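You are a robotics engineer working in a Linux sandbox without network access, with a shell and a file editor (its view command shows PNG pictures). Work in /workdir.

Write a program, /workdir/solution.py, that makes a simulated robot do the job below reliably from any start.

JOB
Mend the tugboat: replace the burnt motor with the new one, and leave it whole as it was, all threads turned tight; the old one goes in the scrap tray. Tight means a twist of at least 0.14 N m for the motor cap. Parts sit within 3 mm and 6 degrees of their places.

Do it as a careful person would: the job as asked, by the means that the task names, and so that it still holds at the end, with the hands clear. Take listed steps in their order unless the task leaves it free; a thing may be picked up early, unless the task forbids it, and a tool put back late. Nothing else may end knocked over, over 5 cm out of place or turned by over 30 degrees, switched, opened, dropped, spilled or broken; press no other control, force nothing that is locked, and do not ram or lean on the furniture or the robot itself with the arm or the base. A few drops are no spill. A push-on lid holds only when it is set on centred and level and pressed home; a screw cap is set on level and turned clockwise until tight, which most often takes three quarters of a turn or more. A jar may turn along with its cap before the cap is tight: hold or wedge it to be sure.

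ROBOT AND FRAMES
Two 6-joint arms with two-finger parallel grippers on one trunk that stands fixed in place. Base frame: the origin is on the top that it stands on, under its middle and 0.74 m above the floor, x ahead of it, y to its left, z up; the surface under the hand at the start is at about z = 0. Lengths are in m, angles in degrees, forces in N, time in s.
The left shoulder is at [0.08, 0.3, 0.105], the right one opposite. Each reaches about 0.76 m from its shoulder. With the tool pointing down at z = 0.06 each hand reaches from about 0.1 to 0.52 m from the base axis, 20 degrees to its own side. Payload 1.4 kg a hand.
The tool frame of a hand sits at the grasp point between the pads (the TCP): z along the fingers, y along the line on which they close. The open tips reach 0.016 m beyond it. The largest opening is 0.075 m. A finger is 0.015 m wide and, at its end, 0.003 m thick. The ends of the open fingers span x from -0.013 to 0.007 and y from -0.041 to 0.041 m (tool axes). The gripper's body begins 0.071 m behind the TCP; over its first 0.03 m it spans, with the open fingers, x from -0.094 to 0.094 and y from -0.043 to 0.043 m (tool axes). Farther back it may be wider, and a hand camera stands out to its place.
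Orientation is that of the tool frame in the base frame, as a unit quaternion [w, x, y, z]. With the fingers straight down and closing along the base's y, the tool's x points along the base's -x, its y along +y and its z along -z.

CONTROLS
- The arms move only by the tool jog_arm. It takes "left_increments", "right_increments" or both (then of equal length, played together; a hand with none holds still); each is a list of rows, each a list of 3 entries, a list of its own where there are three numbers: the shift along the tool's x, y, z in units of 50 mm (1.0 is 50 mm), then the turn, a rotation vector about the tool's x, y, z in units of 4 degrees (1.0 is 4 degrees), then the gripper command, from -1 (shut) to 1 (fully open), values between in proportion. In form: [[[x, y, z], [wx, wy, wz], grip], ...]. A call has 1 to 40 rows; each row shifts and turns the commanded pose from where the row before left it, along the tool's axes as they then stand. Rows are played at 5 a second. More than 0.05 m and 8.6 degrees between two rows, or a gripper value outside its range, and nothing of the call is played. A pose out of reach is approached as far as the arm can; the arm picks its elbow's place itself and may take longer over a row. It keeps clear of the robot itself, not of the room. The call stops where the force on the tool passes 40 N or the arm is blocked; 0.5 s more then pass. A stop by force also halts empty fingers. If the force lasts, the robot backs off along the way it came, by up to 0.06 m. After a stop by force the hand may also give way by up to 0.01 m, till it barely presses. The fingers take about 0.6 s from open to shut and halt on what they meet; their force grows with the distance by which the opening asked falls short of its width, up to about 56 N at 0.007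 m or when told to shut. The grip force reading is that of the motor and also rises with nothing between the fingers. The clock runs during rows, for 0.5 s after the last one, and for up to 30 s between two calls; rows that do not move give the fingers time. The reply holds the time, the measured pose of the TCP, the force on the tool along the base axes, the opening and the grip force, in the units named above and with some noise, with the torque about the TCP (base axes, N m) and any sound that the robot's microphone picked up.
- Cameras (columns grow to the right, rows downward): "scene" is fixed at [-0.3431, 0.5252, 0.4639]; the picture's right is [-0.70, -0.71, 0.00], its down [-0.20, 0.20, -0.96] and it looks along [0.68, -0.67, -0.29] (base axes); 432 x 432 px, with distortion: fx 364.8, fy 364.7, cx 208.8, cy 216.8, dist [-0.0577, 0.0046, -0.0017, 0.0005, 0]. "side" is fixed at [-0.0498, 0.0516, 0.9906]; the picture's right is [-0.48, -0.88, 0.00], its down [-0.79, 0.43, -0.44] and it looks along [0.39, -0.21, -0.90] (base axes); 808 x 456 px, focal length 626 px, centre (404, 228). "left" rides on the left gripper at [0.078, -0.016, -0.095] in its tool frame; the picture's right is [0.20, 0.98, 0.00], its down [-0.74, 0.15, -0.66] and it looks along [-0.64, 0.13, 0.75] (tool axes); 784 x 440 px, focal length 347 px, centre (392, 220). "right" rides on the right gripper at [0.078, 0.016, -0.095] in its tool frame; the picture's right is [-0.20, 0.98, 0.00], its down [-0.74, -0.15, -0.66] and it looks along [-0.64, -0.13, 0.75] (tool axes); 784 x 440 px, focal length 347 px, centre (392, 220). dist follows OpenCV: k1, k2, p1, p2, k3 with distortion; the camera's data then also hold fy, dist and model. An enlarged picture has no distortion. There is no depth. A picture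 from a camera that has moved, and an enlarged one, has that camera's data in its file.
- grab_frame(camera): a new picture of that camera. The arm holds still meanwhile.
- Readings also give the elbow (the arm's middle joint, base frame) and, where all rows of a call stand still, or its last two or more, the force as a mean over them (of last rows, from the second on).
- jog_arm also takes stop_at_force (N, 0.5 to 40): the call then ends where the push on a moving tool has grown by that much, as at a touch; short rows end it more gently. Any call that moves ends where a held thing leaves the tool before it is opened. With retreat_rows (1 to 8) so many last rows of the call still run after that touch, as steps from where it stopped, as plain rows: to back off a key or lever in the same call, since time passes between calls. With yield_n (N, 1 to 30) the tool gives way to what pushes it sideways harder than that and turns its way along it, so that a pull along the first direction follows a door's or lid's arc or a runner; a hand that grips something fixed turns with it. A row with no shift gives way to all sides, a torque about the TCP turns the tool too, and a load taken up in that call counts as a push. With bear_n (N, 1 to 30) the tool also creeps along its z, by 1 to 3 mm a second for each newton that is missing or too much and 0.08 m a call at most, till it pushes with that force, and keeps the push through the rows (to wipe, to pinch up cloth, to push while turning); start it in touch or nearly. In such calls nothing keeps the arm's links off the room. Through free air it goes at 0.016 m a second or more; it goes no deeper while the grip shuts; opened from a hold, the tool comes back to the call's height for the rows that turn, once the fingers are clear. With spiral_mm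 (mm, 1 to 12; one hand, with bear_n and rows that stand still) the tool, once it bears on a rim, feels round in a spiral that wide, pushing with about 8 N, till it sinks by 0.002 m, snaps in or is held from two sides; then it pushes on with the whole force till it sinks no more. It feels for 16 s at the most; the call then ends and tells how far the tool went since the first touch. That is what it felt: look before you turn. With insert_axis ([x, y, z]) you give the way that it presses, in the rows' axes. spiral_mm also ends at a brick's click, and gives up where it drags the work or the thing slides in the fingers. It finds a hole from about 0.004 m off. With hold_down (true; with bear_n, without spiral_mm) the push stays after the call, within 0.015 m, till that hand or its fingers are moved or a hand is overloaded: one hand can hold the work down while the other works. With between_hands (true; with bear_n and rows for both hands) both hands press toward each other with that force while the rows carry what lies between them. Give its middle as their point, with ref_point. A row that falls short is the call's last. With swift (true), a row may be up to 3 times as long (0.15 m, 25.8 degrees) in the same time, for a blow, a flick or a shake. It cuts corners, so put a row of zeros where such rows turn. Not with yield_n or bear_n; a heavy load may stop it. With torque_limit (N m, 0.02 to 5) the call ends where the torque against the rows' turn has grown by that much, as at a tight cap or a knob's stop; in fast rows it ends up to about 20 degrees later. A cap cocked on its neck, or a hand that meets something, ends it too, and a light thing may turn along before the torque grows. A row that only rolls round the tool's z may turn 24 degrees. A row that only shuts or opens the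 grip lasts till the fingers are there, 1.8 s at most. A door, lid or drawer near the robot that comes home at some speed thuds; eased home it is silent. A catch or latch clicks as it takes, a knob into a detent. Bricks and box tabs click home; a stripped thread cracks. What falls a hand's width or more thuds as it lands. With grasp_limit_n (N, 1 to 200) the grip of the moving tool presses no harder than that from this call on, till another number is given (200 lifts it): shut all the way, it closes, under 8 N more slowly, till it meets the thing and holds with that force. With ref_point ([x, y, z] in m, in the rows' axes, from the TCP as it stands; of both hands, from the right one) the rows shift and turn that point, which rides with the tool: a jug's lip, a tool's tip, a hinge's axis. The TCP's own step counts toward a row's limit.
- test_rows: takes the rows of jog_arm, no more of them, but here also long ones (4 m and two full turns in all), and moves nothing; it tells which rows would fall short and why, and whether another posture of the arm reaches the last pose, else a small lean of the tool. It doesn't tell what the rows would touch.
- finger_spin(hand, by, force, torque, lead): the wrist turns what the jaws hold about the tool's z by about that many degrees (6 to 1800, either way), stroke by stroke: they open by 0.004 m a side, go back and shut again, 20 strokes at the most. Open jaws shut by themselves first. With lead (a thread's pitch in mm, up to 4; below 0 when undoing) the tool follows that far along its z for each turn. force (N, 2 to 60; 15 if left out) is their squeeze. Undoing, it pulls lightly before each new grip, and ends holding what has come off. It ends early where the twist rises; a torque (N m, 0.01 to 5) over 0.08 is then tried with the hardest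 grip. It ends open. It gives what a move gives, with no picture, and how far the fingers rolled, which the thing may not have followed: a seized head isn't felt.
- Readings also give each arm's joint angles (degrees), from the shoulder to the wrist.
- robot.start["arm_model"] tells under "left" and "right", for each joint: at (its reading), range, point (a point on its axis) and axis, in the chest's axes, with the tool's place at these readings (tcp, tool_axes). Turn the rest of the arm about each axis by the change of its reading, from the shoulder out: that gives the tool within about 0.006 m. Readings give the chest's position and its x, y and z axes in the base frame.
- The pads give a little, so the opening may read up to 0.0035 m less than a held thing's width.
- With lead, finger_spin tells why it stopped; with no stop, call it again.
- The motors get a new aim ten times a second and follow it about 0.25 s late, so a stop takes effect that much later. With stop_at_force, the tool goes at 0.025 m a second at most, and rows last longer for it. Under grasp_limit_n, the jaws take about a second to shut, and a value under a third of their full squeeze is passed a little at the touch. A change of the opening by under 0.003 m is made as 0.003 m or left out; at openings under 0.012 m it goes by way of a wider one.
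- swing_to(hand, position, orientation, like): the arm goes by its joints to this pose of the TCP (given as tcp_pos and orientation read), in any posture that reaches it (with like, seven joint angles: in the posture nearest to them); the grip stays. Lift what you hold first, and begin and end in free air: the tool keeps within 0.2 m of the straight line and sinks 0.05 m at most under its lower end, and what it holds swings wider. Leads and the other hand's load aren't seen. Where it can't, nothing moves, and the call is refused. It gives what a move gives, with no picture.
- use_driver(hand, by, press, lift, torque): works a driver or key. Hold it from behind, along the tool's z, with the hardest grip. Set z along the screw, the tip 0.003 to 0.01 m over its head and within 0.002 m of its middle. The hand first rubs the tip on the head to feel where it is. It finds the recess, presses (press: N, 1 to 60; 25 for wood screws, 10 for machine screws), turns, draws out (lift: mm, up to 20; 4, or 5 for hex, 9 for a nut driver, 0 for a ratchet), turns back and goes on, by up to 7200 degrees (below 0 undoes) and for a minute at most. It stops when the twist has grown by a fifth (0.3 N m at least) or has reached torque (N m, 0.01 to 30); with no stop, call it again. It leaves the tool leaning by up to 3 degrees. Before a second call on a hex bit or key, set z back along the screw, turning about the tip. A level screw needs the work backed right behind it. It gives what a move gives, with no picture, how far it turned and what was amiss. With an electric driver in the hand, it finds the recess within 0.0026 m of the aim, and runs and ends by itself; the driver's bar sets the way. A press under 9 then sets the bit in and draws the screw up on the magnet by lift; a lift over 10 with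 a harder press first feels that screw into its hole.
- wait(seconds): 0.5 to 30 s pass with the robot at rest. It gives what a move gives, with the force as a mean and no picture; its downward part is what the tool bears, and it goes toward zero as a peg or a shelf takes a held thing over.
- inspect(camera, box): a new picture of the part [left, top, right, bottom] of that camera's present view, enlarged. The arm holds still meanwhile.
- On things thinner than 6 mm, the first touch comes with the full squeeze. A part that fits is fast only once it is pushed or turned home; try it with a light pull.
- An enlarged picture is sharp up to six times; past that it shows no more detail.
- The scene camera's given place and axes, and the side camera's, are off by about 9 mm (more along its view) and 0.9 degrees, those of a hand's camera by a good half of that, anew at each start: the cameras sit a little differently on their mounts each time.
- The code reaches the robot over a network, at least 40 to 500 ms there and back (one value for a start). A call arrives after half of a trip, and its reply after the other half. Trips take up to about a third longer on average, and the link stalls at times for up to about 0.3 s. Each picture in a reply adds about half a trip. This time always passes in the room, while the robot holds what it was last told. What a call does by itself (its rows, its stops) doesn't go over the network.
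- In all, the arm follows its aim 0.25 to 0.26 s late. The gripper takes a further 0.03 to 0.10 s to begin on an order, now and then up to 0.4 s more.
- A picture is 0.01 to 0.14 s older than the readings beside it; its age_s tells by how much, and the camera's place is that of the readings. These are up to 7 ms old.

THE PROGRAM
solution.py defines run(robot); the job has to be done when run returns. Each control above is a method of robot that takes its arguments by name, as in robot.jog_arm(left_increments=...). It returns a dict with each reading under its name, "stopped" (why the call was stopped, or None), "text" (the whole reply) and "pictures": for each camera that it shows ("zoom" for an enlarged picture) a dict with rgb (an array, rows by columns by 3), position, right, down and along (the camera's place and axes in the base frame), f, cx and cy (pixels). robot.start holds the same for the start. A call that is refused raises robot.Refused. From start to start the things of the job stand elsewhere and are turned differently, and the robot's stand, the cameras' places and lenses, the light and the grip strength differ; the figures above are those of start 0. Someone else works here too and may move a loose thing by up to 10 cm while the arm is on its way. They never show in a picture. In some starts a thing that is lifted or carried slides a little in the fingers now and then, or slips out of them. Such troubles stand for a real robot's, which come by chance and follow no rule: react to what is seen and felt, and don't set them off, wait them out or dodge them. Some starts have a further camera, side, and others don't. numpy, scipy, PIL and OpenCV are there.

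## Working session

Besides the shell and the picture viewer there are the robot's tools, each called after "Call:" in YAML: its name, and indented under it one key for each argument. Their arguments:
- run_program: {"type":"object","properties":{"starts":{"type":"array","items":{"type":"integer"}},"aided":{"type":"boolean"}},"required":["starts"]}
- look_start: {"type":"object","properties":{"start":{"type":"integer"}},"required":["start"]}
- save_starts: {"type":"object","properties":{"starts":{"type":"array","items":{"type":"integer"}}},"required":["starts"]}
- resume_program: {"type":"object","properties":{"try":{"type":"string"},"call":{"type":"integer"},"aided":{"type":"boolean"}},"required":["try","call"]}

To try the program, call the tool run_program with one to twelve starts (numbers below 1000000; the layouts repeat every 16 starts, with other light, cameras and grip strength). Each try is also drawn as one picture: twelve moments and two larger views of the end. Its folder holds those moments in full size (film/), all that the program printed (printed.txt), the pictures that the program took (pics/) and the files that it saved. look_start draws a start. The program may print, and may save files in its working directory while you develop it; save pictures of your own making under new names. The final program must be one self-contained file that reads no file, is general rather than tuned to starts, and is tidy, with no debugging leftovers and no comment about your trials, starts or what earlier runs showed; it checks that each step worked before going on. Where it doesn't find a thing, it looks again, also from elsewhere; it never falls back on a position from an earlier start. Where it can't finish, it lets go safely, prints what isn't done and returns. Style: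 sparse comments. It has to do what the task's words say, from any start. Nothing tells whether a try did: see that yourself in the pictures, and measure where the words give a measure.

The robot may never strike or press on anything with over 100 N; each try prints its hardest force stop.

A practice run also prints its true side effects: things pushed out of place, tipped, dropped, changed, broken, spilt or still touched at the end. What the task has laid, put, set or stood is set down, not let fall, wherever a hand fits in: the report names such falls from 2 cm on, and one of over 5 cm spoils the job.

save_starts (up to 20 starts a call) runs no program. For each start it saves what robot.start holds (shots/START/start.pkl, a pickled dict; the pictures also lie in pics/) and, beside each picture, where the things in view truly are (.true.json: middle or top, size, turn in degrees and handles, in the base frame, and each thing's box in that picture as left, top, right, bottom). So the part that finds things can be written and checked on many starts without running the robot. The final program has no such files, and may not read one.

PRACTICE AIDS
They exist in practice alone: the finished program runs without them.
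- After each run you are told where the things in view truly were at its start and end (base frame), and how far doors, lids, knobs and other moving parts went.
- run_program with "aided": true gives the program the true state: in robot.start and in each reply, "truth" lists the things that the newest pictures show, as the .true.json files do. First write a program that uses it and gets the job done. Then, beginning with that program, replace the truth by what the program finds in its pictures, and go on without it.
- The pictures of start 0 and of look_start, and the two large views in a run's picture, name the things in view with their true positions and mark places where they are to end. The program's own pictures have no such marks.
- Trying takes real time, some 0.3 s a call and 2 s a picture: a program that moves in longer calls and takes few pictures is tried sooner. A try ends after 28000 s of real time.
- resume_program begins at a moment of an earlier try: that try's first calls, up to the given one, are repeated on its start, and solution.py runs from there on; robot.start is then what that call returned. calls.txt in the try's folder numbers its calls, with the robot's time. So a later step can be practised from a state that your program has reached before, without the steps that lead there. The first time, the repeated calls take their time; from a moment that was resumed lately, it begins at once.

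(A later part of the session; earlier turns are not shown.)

Call:
run_program:
  starts: [183,185,186,187,188,189,190,191,192,193,194,195]

```text
start 183: the program ran to its end; ended at 818 s after 450 calls; force stops 0; side effects: none; picture: runs/067_start183/film.png
truly, at the start (base frame, m): new motor middle [0.391, 0.028, 0.012], turned 91.0 degrees; boat cabin middle [0.297, 0.04, 0.08], turned -90.0 degrees; scrap tray top [0.227, -0.145, 0.004], turned -90.0 degrees; push pin middle [0.357, 0.431, 0.017], turned -90.0 degrees; drive link middle [0.324, 0.432, 0.017], turned -90.0 degrees; link stand middle [0.337, 0.458, 0.009], turned -90.0 degrees; push pin middle [0.357, 0.485, 0.017], turned -90.0 degrees; drive link middle [0.324, 0.486, 0.017], turned -90.0 degrees; drive motor middle [0.244, 0.43, 0.008], turned -94.0 degrees; scrap tray middle [0.227, -0.145, 0.011], turned -90.0 degrees; leaflet middle [0.508, 0.057, 0.133], turned -94.0 degrees; motor stand middle [0.177, 0.2, 0.006], turned -90.0 degrees; drive motor middle [0.244, 0.49, 0.008], turned -84.0 degrees; drive cover middle [0.167, 0.39, 0.006], turned -87.0 degrees; drive cover middle [0.167, 0.48, 0.006], turned -94.0 degrees; leaflet middle [0.531, 0.63, 0.133], turned -90.0 degrees
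truly, at the end (base frame, m): new motor middle [0.297, 0.04, 0.063], turned 132.0 degrees; motor cap middle [0.297, 0.04, 0.071], turned -55.0 degrees; boat cabin middle [0.297, 0.04, 0.08], turned -90.0 degrees; burnt motor middle [0.232, -0.142, 0.022], turned -150.0 degrees; scrap tray top [0.227, -0.145, 0.004], turned -90.0 degrees; drive cover middle [0.167, 0.39, 0.006], turned -87.0 degrees; motor stand middle [0.177, 0.2, 0.006], turned -90.0 degrees; drive motor middle [0.244, 0.43, 0.008], turned -94.0 degrees; drive link middle [0.324, 0.432, 0.017], turned -90.0 degrees; scrap tray middle [0.227, -0.145, 0.011], turned -90.0 degrees; drive cover middle [0.167, 0.48, 0.006], turned -94.0 degrees; drive motor middle [0.244, 0.49, 0.008], turned -84.0 degrees; link stand middle [0.337, 0.458, 0.009], turned -90.0 degrees; drive link middle [0.324, 0.486, 0.017], turned -90.0 degrees; leaflet middle [0.511, 0.057, 0.133], turned -93.0 degrees
Trying again: the cabin is not where it was.
The tugboat is mended.

start 185: the program ran to its end; ended at 677 s after 412 calls; force stops 0; side effects: none; picture: runs/067_start185/film.png
truly, at the start (base frame, m): new motor middle [0.278, 0.133, 0.018], turned 121.0 degrees; boat cabin middle [0.347, 0.04, 0.08], turned -90.0 degrees; scrap tray top [0.277, -0.145, 0.004], turned -90.0 degrees; push pin middle [0.407, 0.431, 0.017], turned -90.0 degrees; drive link middle [0.374, 0.432, 0.017], turned -90.0 degrees; link stand middle [0.387, 0.458, 0.009], turned -90.0 degrees; drive motor middle [0.294, 0.43, 0.008], turned -94.0 degrees; push pin middle [0.407, 0.485, 0.017], turned -90.0 degrees; drive link middle [0.374, 0.486, 0.017], turned -90.0 degrees; motor stand middle [0.227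, 0.2, 0.006], turned -90.0 degrees; scrap tray middle [0.277, -0.145, 0.011], turned -90.0 degrees; drive cover middle [0.217, 0.39, 0.006], turned -87.0 degrees; drive motor middle [0.294, 0.49, 0.008], turned -84.0 degrees; leaflet middle [0.554, 0.078, 0.133], turned -90.0 degrees; drive cover middle [0.217, 0.48, 0.006], turned -94.0 degrees; leaflet middle [0.581, 0.63, 0.133], turned -90.0 degrees
truly, at the end (base frame, m): new motor middle [0.347, 0.04, 0.063], turned 122.0 degrees; motor cap middle [0.347, 0.04, 0.071], turned -69.0 degrees; boat cabin middle [0.347, 0.04, 0.08], turned -90.0 degrees; burnt motor middle [0.285, -0.139, 0.022], turned -149.0 degrees; scrap tray top [0.278, -0.145, 0.004], turned -90.0 degrees; drive cover middle [0.217, 0.39, 0.006], turned -87.0 degrees; motor stand middle [0.227, 0.2, 0.006], turned -90.0 degrees; drive motor middle [0.294, 0.43, 0.008], turned -94.0 degrees; scrap tray middle [0.278, -0.145, 0.011], turned -90.0 degrees; drive cover middle [0.217, 0.48, 0.006], turned -94.0 degrees; drive motor middle [0.294, 0.49, 0.008], turned -84.0 degrees; drive link middle [0.374, 0.486, 0.017], turned -90.0 degrees; link stand middle [0.387, 0.458, 0.009], turned -90.0 degrees; push pin middle [0.407, 0.485, 0.017], turned -90.0 degrees; leaflet middle [0.554, 0.078, 0.133], turned -90.0 degrees
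The tugboat is mended.

start 186: the program ran to its end; ended at 729 s after 384 calls; force stops 0; side effects: none; picture: runs/067_start186/film.png
truly, at the start (base frame, m): new motor middle [0.355, 0.186, 0.012], turned 174.0 degrees; boat cabin middle [0.347, 0.04, 0.08], turned -90.0 degrees; scrap tray top [0.277, -0.145, 0.004], turned -90.0 degrees; push pin middle [0.407, 0.431, 0.017], turned -90.0 degrees; drive link middle [0.374, 0.432, 0.017], turned -90.0 degrees; link stand middle [0.387, 0.458, 0.009], turned -90.0 degrees; leaflet middle [0.53, 0.133, 0.133], turned -90.0 degrees; push pin middle [0.407, 0.485, 0.017], turned -90.0 degrees; drive link middle [0.374, 0.486, 0.017], turned -90.0 degrees; scrap tray middle [0.277, -0.145, 0.011], turned -90.0 degrees; motor stand middle [0.227, 0.2, 0.006], turned -90.0 degrees; drive cover middle [0.217, 0.39, 0.006], turned -87.0 degrees; drive motor middle [0.294, 0.49, 0.008], turned -84.0 degrees; drive cover middle [0.217, 0.48, 0.006], turned -94.0 degrees; leaflet middle [0.581, 0.63, 0.133], turned -90.0 degrees
truly, at the end (base frame, m): new motor middle [0.347, 0.04, 0.063], turned 95.0 degrees; motor cap middle [0.347, 0.04, 0.071], turned -53.0 degrees; boat cabin middle [0.347, 0.04, 0.08], turned -90.0 degrees; burnt motor middle [0.281, -0.143, 0.022], turned -150.0 degrees; scrap tray top [0.278, -0.144, 0.004], turned -90.0 degrees; drive cover middle [0.217, 0.39, 0.006], turned -87.0 degrees; motor stand middle [0.227, 0.2, 0.006], turned -90.0 degrees; scrap tray middle [0.278, -0.144, 0.011], turned -90.0 degrees; drive cover middle [0.217, 0.48, 0.006], turned -94.0 degrees; drive link middle [0.374, 0.432, 0.017], turned -90.0 degrees; drive motor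 middle [0.294, 0.49, 0.008], turned -84.0 degrees; push pin middle [0.407, 0.431, 0.017], turned -90.0 degrees; link stand middle [0.387, 0.458, 0.009], turned -90.0 degrees; leaflet middle [0.53, 0.133, 0.133], turned -90.0 degrees
The tugboat is mended.

start 187: the program ran to its end; ended at 665 s after 388 calls; force stops 0; side effects: none; picture: runs/067_start187/film.png
truly, at the start (base frame, m): new motor middle [0.375, 0.164, 0.018], turned -129.0 degrees; boat cabin middle [0.397, -0.01, 0.08], turned -90.0 degrees; scrap tray top [0.327, -0.195, 0.004], turned -90.0 degrees; drive link middle [0.424, 0.382, 0.017], turned -90.0 degrees; push pin middle [0.457, 0.381, 0.017], turned -90.0 degrees; drive motor middle [0.344, 0.38, 0.008], turned -94.0 degrees; link stand middle [0.437, 0.408, 0.009], turned -90.0 degrees; scrap tray middle [0.327, -0.195, 0.011], turned -90.0 degrees; drive link middle [0.424, 0.436, 0.017], turned -90.0 degrees; drive cover middle [0.267, 0.34, 0.006], turned -87.0 degrees; push pin middle [0.457, 0.435, 0.017], turned -90.0 degrees; drive motor middle [0.344, 0.44, 0.008], turned -84.0 degrees; motor stand middle [0.277, 0.15, 0.006], turned -90.0 degrees; drive cover middle [0.267, 0.43, 0.006], turned -94.0 degrees; leaflet middle [0.602, -0.085, 0.133], turned -91.0 degrees; leaflet middle [0.631, 0.58, 0.133], turned -90.0 degrees
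truly, at the end (base frame, m): new motor middle [0.397, -0.01, 0.063], turned -128.0 degrees; motor cap middle [0.397, -0.01, 0.071], turned -111.0 degrees; boat cabin middle [0.397, -0.01, 0.08], turned -90.0 degrees; burnt motor middle [0.333, -0.195, 0.022], turned -135.0 degrees; scrap tray top [0.33, -0.194, 0.004], turned -90.0 degrees; drive cover middle [0.267, 0.34, 0.006], turned -87.0 degrees; drive cover middle [0.267, 0.43, 0.006], turned -94.0 degrees; scrap tray middle [0.33, -0.194, 0.011], turned -90.0 degrees; drive motor middle [0.344, 0.38, 0.008], turned -94.0 degrees; motor stand middle [0.277, 0.15, 0.006], turned -90.0 degrees; drive motor middle [0.344, 0.44, 0.008], turned -84.0 degrees; drive link middle [0.424, 0.382, 0.017], turned -90.0 degrees; drive link middle [0.424, 0.436, 0.017], turned -90.0 degrees; push pin middle [0.457, 0.381, 0.017], turned -90.0 degrees; link stand middle [0.437, 0.408, 0.009], turned -90.0 degrees; push pin middle [0.457, 0.435, 0.017], turned -90.0 degrees
The tugboat is mended.

start 188: the program ran to its end; ended at 677 s after 383 calls; force stops 0; side effects: none; picture: runs/067_start188/film.png
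truly, at the start (base frame, m): new motor middle [0.215, 0.01, 0.018], turned 7.0 degrees; boat cabin middle [0.397, 0.09, 0.08], turned -90.0 degrees; scrap tray top [0.327, -0.095, 0.004], turned -90.0 degrees; motor stand middle [0.277, 0.25, 0.006], turned -90.0 degrees; drive link middle [0.424, 0.482, 0.017], turned -90.0 degrees; push pin middle [0.457, 0.481, 0.017], turned -90.0 degrees; drive motor middle [0.344, 0.48, 0.008], turned -94.0 degrees; drive cover middle [0.267, 0.44, 0.006], turned -87.0 degrees; scrap tray middle [0.327, -0.095, 0.011], turned -90.0 degrees; link stand middle [0.437, 0.508, 0.009], turned -90.0 degrees; drive link middle [0.424, 0.536, 0.017], turned -90.0 degrees; push pin middle [0.457, 0.535, 0.017], turned -90.0 degrees; drive motor middle [0.344, 0.54, 0.008], turned -84.0 degrees; drive cover middle [0.267, 0.53, 0.006], turned -94.0 degrees; leaflet middle [0.596, 0.045, 0.133], turned -95.0 degrees; leaflet middle [0.631, 0.68, 0.133], turned -90.0 degrees
truly, at the end (base frame, m): new motor middle [0.397, 0.09, 0.063], turned -37.0 degrees; motor cap middle [0.397, 0.09, 0.071], turned -7.0 degrees; boat cabin middle [0.397, 0.09, 0.08], turned -90.0 degrees; burnt motor middle [0.333, -0.094, 0.022], turned -149.0 degrees; scrap tray top [0.327, -0.095, 0.004], turned -90.0 degrees; motor stand middle [0.277, 0.25, 0.006], turned -90.0 degrees; drive cover middle [0.267, 0.44, 0.006], turned -87.0 degrees; drive motor middle [0.344, 0.48, 0.008], turned -94.0 degrees; drive cover middle [0.267, 0.53, 0.006], turned -94.0 degrees; scrap tray middle [0.327, -0.095, 0.011], turned -90.0 degrees; drive motor middle [0.344, 0.54, 0.008], turned -84.0 degrees; push pin middle [0.457, 0.481, 0.017], turned -90.0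 degrees; link stand middle [0.437, 0.508, 0.009], turned -90.0 degrees; drive link middle [0.424, 0.536, 0.017], turned -90.0 degrees
The tugboat is mended.

start 189: the program ran to its end; ended at 726 s after 403 calls; force stops 0; side effects: none; picture: runs/067_start189/film.png
truly, at the start (base frame, m): new motor middle [0.301, 0.113, 0.012], turned 92.0 degrees; boat cabin middle [0.397, 0.09, 0.08], turned -90.0 degrees; scrap tray top [0.327, -0.095, 0.004], turned -90.0 degrees; motor stand middle [0.277, 0.25, 0.006], turned -90.0 degrees; drive link middle [0.424, 0.482, 0.017], turned -90.0 degrees; push pin middle [0.457, 0.481, 0.017], turned -90.0 degrees; drive motor middle [0.344, 0.48, 0.008], turned -94.0 degrees; drive cover middle [0.267, 0.44, 0.006], turned -87.0 degrees; leaflet middle [0.607, 0.167, 0.133], turned -94.0 degrees; scrap tray middle [0.327, -0.095, 0.011], turned -90.0 degrees; link stand middle [0.437, 0.508, 0.009], turned -90.0 degrees; drive link middle [0.424, 0.536, 0.017], turned -90.0 degrees; push pin middle [0.457, 0.535, 0.017], turned -90.0 degrees; drive motor middle [0.344, 0.54, 0.008], turned -84.0 degrees; drive cover middle [0.267, 0.53, 0.006], turned -94.0 degrees; leaflet middle [0.631, 0.68, 0.133], turned -90.0 degrees
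truly, at the end (base frame, m): new motor middle [0.397, 0.09, 0.063], turned 11.0 degrees; motor cap middle [0.397, 0.09, 0.071], turned -84.0 degrees; boat cabin middle [0.397, 0.09, 0.08], turned -90.0 degrees; burnt motor middle [0.332, -0.094, 0.022], turned -149.0 degrees; scrap tray top [0.327, -0.095, 0.004], turned -90.0 degrees; motor stand middle [0.277, 0.25, 0.006], turned -90.0 degrees; drive cover middle [0.267, 0.44, 0.006], turned -87.0 degrees; drive motor middle [0.344, 0.48, 0.008], turned -94.0 degrees; scrap tray middle [0.327, -0.095, 0.011], turned -90.0 degrees; drive cover middle [0.267, 0.53, 0.006], turned -94.0 degrees; drive link middle [0.424, 0.482, 0.017], turned -90.0 degrees; drive motor middle [0.344, 0.54, 0.008], turned -84.0 degrees; link stand middle [0.437, 0.508, 0.009], turned -90.0 degrees; drive link middle [0.424, 0.536, 0.017], turned -90.0 degrees; leaflet middle [0.607, 0.167, 0.133], turned -94.0 degrees
The tugboat is mended.

start 190: the program ran to its end; ended at 653 s after 377 calls; force stops 0; side effects: none; picture: runs/067_start190/film.png
truly, at the start (base frame, m): new motor middle [0.211, -0.148, 0.012], turned 101.0 degrees; boat cabin middle [0.297, -0.11, 0.08], turned -90.0 degrees; scrap tray top [0.227, -0.295, 0.004], turned -90.0 degrees; push pin middle [0.357, 0.281, 0.017], turned -90.0 degrees; push pin middle [0.357, 0.335, 0.017], turned -90.0 degrees; drive link middle [0.324, 0.282, 0.017], turned -90.0 degrees; link stand middle [0.337, 0.308, 0.009], turned -90.0 degrees; drive link middle [0.324, 0.336, 0.017], turned -90.0 degrees; drive motor middle [0.244, 0.28, 0.008], turned -94.0 degrees; drive motor middle [0.244, 0.34, 0.008], turned -84.0 degrees; leaflet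 middle [0.511, -0.12, 0.133], turned -88.0 degrees; scrap tray middle [0.227, -0.295, 0.011], turned -90.0 degrees; leaflet middle [0.531, 0.48, 0.133], turned -90.0 degrees; drive cover middle [0.167, 0.33, 0.006], turned -94.0 degrees; drive cover middle [0.167, 0.24, 0.006], turned -87.0 degrees; motor stand middle [0.177, 0.05, 0.006], turned -90.0 degrees
truly, at the end (base frame, m): new motor middle [0.297, -0.11, 0.063], turned -71.0 degrees; motor cap middle [0.297, -0.11, 0.071], turned -100.0 degrees; boat cabin middle [0.297, -0.11, 0.08], turned -90.0 degrees; burnt motor middle [0.23, -0.296, 0.022], turned -164.0 degrees; scrap tray top [0.227, -0.295, 0.004], turned -90.0 degrees; scrap tray middle [0.227, -0.295, 0.011], turned -90.0 degrees; drive motor middle [0.244, 0.28, 0.008], turned -94.0 degrees; drive motor middle [0.244, 0.34, 0.008], turned -84.0 degrees; drive cover middle [0.167, 0.33, 0.006], turned -94.0 degrees; drive cover middle [0.167, 0.24, 0.006], turned -87.0 degrees; drive link middle [0.324, 0.282, 0.017], turned -90.0 degrees; drive link middle [0.324, 0.336, 0.017], turned -90.0 degrees; push pin middle [0.357, 0.281, 0.017], turned -90.0 degrees; link stand middle [0.337, 0.308, 0.009], turned -90.0 degrees; push pin middle [0.357, 0.335, 0.017], turned -90.0 degrees; motor stand middle [0.177, 0.05, 0.006], turned -90.0 degrees
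The tugboat is mended.

start 191: the program ran to its end; ended at 716 s after 388 calls; force stops 0; side effects: none; picture: runs/067_start191/film.png
truly, at the start (base frame, m): new motor middle [0.281, 0.055, 0.018], turned -50.0 degrees; boat cabin middle [0.397, 0.09, 0.08], turned -90.0 degrees; scrap tray top [0.327, -0.095, 0.004], turned -90.0 degrees; motor stand middle [0.277, 0.25, 0.006], turned -90.0 degrees; drive link middle [0.424, 0.482, 0.017], turned -90.0 degrees; push pin middle [0.457, 0.481, 0.017], turned -90.0 degrees; drive motor middle [0.344, 0.48, 0.008], turned -94.0 degrees; drive cover middle [0.267, 0.44, 0.006], turned -87.0 degrees; scrap tray middle [0.327, -0.095, 0.011], turned -90.0 degrees; link stand middle [0.437, 0.508, 0.009], turned -90.0 degrees; drive link middle [0.424, 0.536, 0.017], turned -90.0 degrees; push pin middle [0.457, 0.535, 0.017], turned -90.0 degrees; leaflet middle [0.615, -0.048, 0.133], turned -91.0 degrees; leaflet middle [0.631, 0.68, 0.133], turned -90.0 degrees
truly, at the end (base frame, m): new motor middle [0.397, 0.09, 0.063], turned -80.0 degrees; motor cap middle [0.397, 0.09, 0.071], turned -37.0 degrees; boat cabin middle [0.397, 0.09, 0.08], turned -90.0 degrees; burnt motor middle [0.332, -0.094, 0.022], turned -149.0 degrees; scrap tray top [0.328, -0.095, 0.004], turned -90.0 degrees; motor stand middle [0.277, 0.25, 0.006], turned -90.0 degrees; drive cover middle [0.267, 0.44, 0.006], turned -87.0 degrees; drive motor middle [0.344, 0.48, 0.008], turned -94.0 degrees; scrap tray middle [0.328, -0.095, 0.011], turned -90.0 degrees; drive link middle [0.424, 0.482, 0.017], turned -90.0 degrees; push pin middle [0.457, 0.481, 0.017], turned -90.0 degrees; link stand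 middle [0.437, 0.508, 0.009], turned -90.0 degrees
The tugboat is mended.

start 192: the program ran to its end; ended at 836 s after 426 calls; force stops 0; side effects: none; picture: runs/067_start192/film.png
truly, at the start (base frame, m): new motor middle [0.337, 0.005, 0.012], turned -49.0 degrees; boat cabin middle [0.297, -0.16, 0.08], turned -90.0 degrees; scrap tray top [0.227, -0.345, 0.004], turned -90.0 degrees; push pin middle [0.357, 0.285, 0.017], turned -90.0 degrees; push pin middle [0.357, 0.231, 0.017], turned -90.0 degrees; drive link middle [0.324, 0.286, 0.017], turned -90.0 degrees; link stand middle [0.337, 0.258, 0.009], turned -90.0 degrees; drive link middle [0.324, 0.232, 0.017], turned -90.0 degrees; leaflet middle [0.507, -0.14, 0.133], turned -86.0 degrees; leaflet middle [0.531, 0.43, 0.133], turned -90.0 degrees; drive motor middle [0.244, 0.29, 0.008], turned -84.0 degrees; drive motor middle [0.244, 0.23, 0.008], turned -94.0 degrees; scrap tray middle [0.227, -0.345, 0.011], turned -90.0 degrees; drive cover middle [0.167, 0.28, 0.006], turned -94.0 degrees; drive cover middle [0.167, 0.19, 0.006], turned -87.0 degrees; motor stand middle [0.177, 0.0, 0.006], turned -90.0 degrees
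truly, at the end (base frame, m): new motor middle [0.297, -0.16, 0.063], turned -163.0 degrees; motor cap middle [0.297, -0.16, 0.071], turned -24.0 degrees; boat cabin middle [0.297, -0.16, 0.08], turned -91.0 degrees; burnt motor middle [0.229, -0.348, 0.022], turned -178.0 degrees; scrap tray top [0.227, -0.345, 0.004], turned -90.0 degrees; drive motor middle [0.244, 0.29, 0.008], turned -84.0 degrees; drive cover middle [0.167, 0.28, 0.006], turned -94.0 degrees; scrap tray middle [0.227, -0.345, 0.011], turned -90.0 degrees; drive motor middle [0.244, 0.23, 0.008], turned -94.0 degrees; drive link middle [0.324, 0.286, 0.017], turned -90.0 degrees; drive link middle [0.324, 0.232, 0.017], turned -90.0 degrees; drive cover middle [0.167, 0.19, 0.006], turned -87.0 degrees; push pin middle [0.357, 0.285, 0.017], turned -90.0 degrees; link stand middle [0.337, 0.258, 0.009], turned -90.0 degrees; push pin middle [0.357, 0.231, 0.017], turned -90.0 degrees; leaflet middle [0.507, -0.14, 0.133], turned -86.0 degrees
The tugboat is mended.

start 193: the program ran to its end; ended at 760 s after 439 calls; force stops 0; side effects: none; picture: runs/067_start193/film.png
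truly, at the start (base frame, m): new motor middle [0.138, -0.001, 0.012], turned -52.0 degrees; boat cabin middle [0.297, -0.11, 0.08], turned -90.0 degrees; scrap tray top [0.194, -0.107, 0.004], turned 93.0 degrees; push pin middle [0.357, 0.281, 0.017], turned -90.0 degrees; push pin middle [0.357, 0.335, 0.017], turned -90.0 degrees; drive link middle [0.324, 0.282, 0.017], turned -90.0 degrees; link stand middle [0.337, 0.308, 0.009], turned -90.0 degrees; drive link middle [0.324, 0.336, 0.017], turned -90.0 degrees; drive motor middle [0.244, 0.28, 0.008], turned -94.0 degrees; drive motor middle [0.244, 0.34, 0.008], turned -84.0 degrees; leaflet middle [0.531, 0.48, 0.133], turned -90.0 degrees; drive cover middle [0.167, 0.33, 0.006], turned -94.0 degrees; drive cover middle [0.167, 0.24, 0.006], turned -87.0 degrees; scrap tray middle [0.194, -0.107, 0.011], turned 93.0 degrees; leaflet middle [0.516, -0.015, 0.133], turned -92.0 degrees; motor stand middle [0.177, 0.05, 0.006], turned -90.0 degrees
truly, at the end (base frame, m): new motor middle [0.297, -0.11, 0.063], turned 22.0 degrees; motor cap middle [0.297, -0.11, 0.071], turned -56.0 degrees; boat cabin middle [0.297, -0.11, 0.08], turned -90.0 degrees; burnt motor middle [0.194, -0.105, 0.022], turned -13.0 degrees; scrap tray top [0.194, -0.106, 0.004], turned 93.0 degrees; drive motor middle [0.244, 0.28, 0.008], turned -94.0 degrees; drive motor middle [0.244, 0.34, 0.008], turned -84.0 degrees; drive cover middle [0.167, 0.33, 0.006], turned -94.0 degrees; drive cover middle [0.167, 0.24, 0.006], turned -87.0 degrees; drive link middle [0.324, 0.282, 0.017], turned -90.0 degrees; drive link middle [0.324, 0.336, 0.017], turned -90.0 degrees; push pin middle [0.357, 0.281, 0.017], turned -90.0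 degrees; link stand middle [0.337, 0.308, 0.009], turned -90.0 degrees; push pin middle [0.357, 0.335, 0.017], turned -90.0 degrees; scrap tray middle [0.194, -0.106, 0.011], turned 93.0 degrees; motor stand middle [0.177, 0.05, 0.006], turned -90.0 degrees
The tugboat is mended.

start 194: the program ran to its end; ended at 704 s after 411 calls; force stops 0; side effects: none; picture: runs/067_start194/film.png
truly, at the start (base frame, m): new motor middle [0.073, 0.104, 0.018], turned 86.0 degrees; boat cabin middle [0.217, 0.132, 0.08], turned -45.0 degrees; scrap tray top [0.298, -0.048, 0.004], turned -45.0 degrees; leaflet middle [0.394, 0.237, 0.133], turned -57.0 degrees; scrap tray middle [0.298, -0.048, 0.011], turned -45.0 degrees
truly, at the end (base frame, m): new motor middle [0.217, 0.132, 0.063], turned 144.0 degrees; motor cap middle [0.217, 0.132, 0.071], turned -23.0 degrees; boat cabin middle [0.217, 0.132, 0.08], turned -45.0 degrees; burnt motor middle [0.298, -0.052, 0.022], turned -88.0 degrees; scrap tray top [0.298, -0.048, 0.004], turned -45.0 degrees; leaflet middle [0.394, 0.237, 0.133], turned -57.0 degrees; motor stand middle [0.019, 0.161, 0.006], turned -45.0 degrees; scrap tray middle [0.298, -0.048, 0.011], turned -45.0 degrees; drive link middle [-0.041, 0.428, 0.017], turned -45.0 degrees; link stand middle [-0.05, 0.456, 0.009], turned -45.0 degrees; drive motor middle [-0.096, 0.371, 0.008], turned -49.0 degrees; drive link middle [-0.079, 0.467, 0.017], turned -45.0 degrees; drive cover middle [-0.123, 0.287, 0.006], turned -42.0 degrees; drive motor middle [-0.138, 0.413, 0.008], turned -39.0 degrees
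The tugboat is mended.

start 195: the program ran to its end; ended at 725 s after 441 calls; force stops 0; side effects: none; picture: runs/067_start195/film.png
truly, at the start (base frame, m): new motor middle [0.328, 0.027, 0.018], turned -168.0 degrees; boat cabin middle [0.397, 0.09, 0.08], turned -90.0 degrees; scrap tray top [0.327, -0.095, 0.004], turned -90.0 degrees; motor stand middle [0.277, 0.25, 0.006], turned -90.0 degrees; drive link middle [0.424, 0.482, 0.017], turned -90.0 degrees; push pin middle [0.457, 0.481, 0.017], turned -90.0 degrees; drive motor middle [0.344, 0.48, 0.008], turned -94.0 degrees; scrap tray middle [0.327, -0.095, 0.011], turned -90.0 degrees; link stand middle [0.437, 0.508, 0.009], turned -90.0 degrees; drive link middle [0.424, 0.536, 0.017], turned -90.0 degrees; push pin middle [0.457, 0.535, 0.017], turned -90.0 degrees; leaflet middle [0.599, 0.0, 0.133], turned -92.0 degrees; leaflet middle [0.631, 0.68, 0.133], turned -90.0 degrees
truly, at the end (base frame, m): new motor middle [0.397, 0.09, 0.063], turned -156.0 degrees; motor cap middle [0.397, 0.09, 0.071], turned -7.0 degrees; boat cabin middle [0.397, 0.09, 0.08], turned -90.0 degrees; burnt motor middle [0.332, -0.095, 0.022], turned -150.0 degrees; scrap tray top [0.327, -0.095, 0.004], turned -90.0 degrees; motor stand middle [0.277, 0.25, 0.006], turned -90.0 degrees; scrap tray middle [0.327, -0.095, 0.011], turned -90.0 degrees; drive link middle [0.424, 0.482, 0.017], turned -90.0 degrees; push pin middle [0.457, 0.481, 0.017], turned -90.0 degrees; link stand middle [0.437, 0.508, 0.009], turned -90.0 degrees; drive link middle [0.424, 0.536, 0.017], turned -90.0 degrees; push pin middle [0.457, 0.535, 0.017], turned -90.0 degrees
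The tugboat is mended.
```

```bash
cd /workdir; cat dev/final.sh; ls; ls src; wc -l src/*
```

```text
#!/bin/bash
cd /workdir; cat src/[a-y]_*.py | grep -vE '^\s*note\(' > solution.py; python3 -m py_compile solution.py; grep -n "note\b\|open(" solution.py; wc -l solution.py; awk 'length>130' solution.py
__pycache__
dev
final_053.py
mont.py
pics
runs
shots
solution.py
src
src_031
src_033
src_037
src_040
src_046
src_052
src_064
src_066
src_old
start0
a_geo.py
b_arm.py
c_vis.py
d_model.py
e_things.py
f_sight.py
g_plan.py
h_job.py
  167 src/a_geo.py
  118 src/b_arm.py
  195 src/c_vis.py
  111 src/d_model.py
  155 src/e_things.py
  269 src/f_sight.py
  167 src/g_plan.py
  381 src/h_job.py
 1563 total
```

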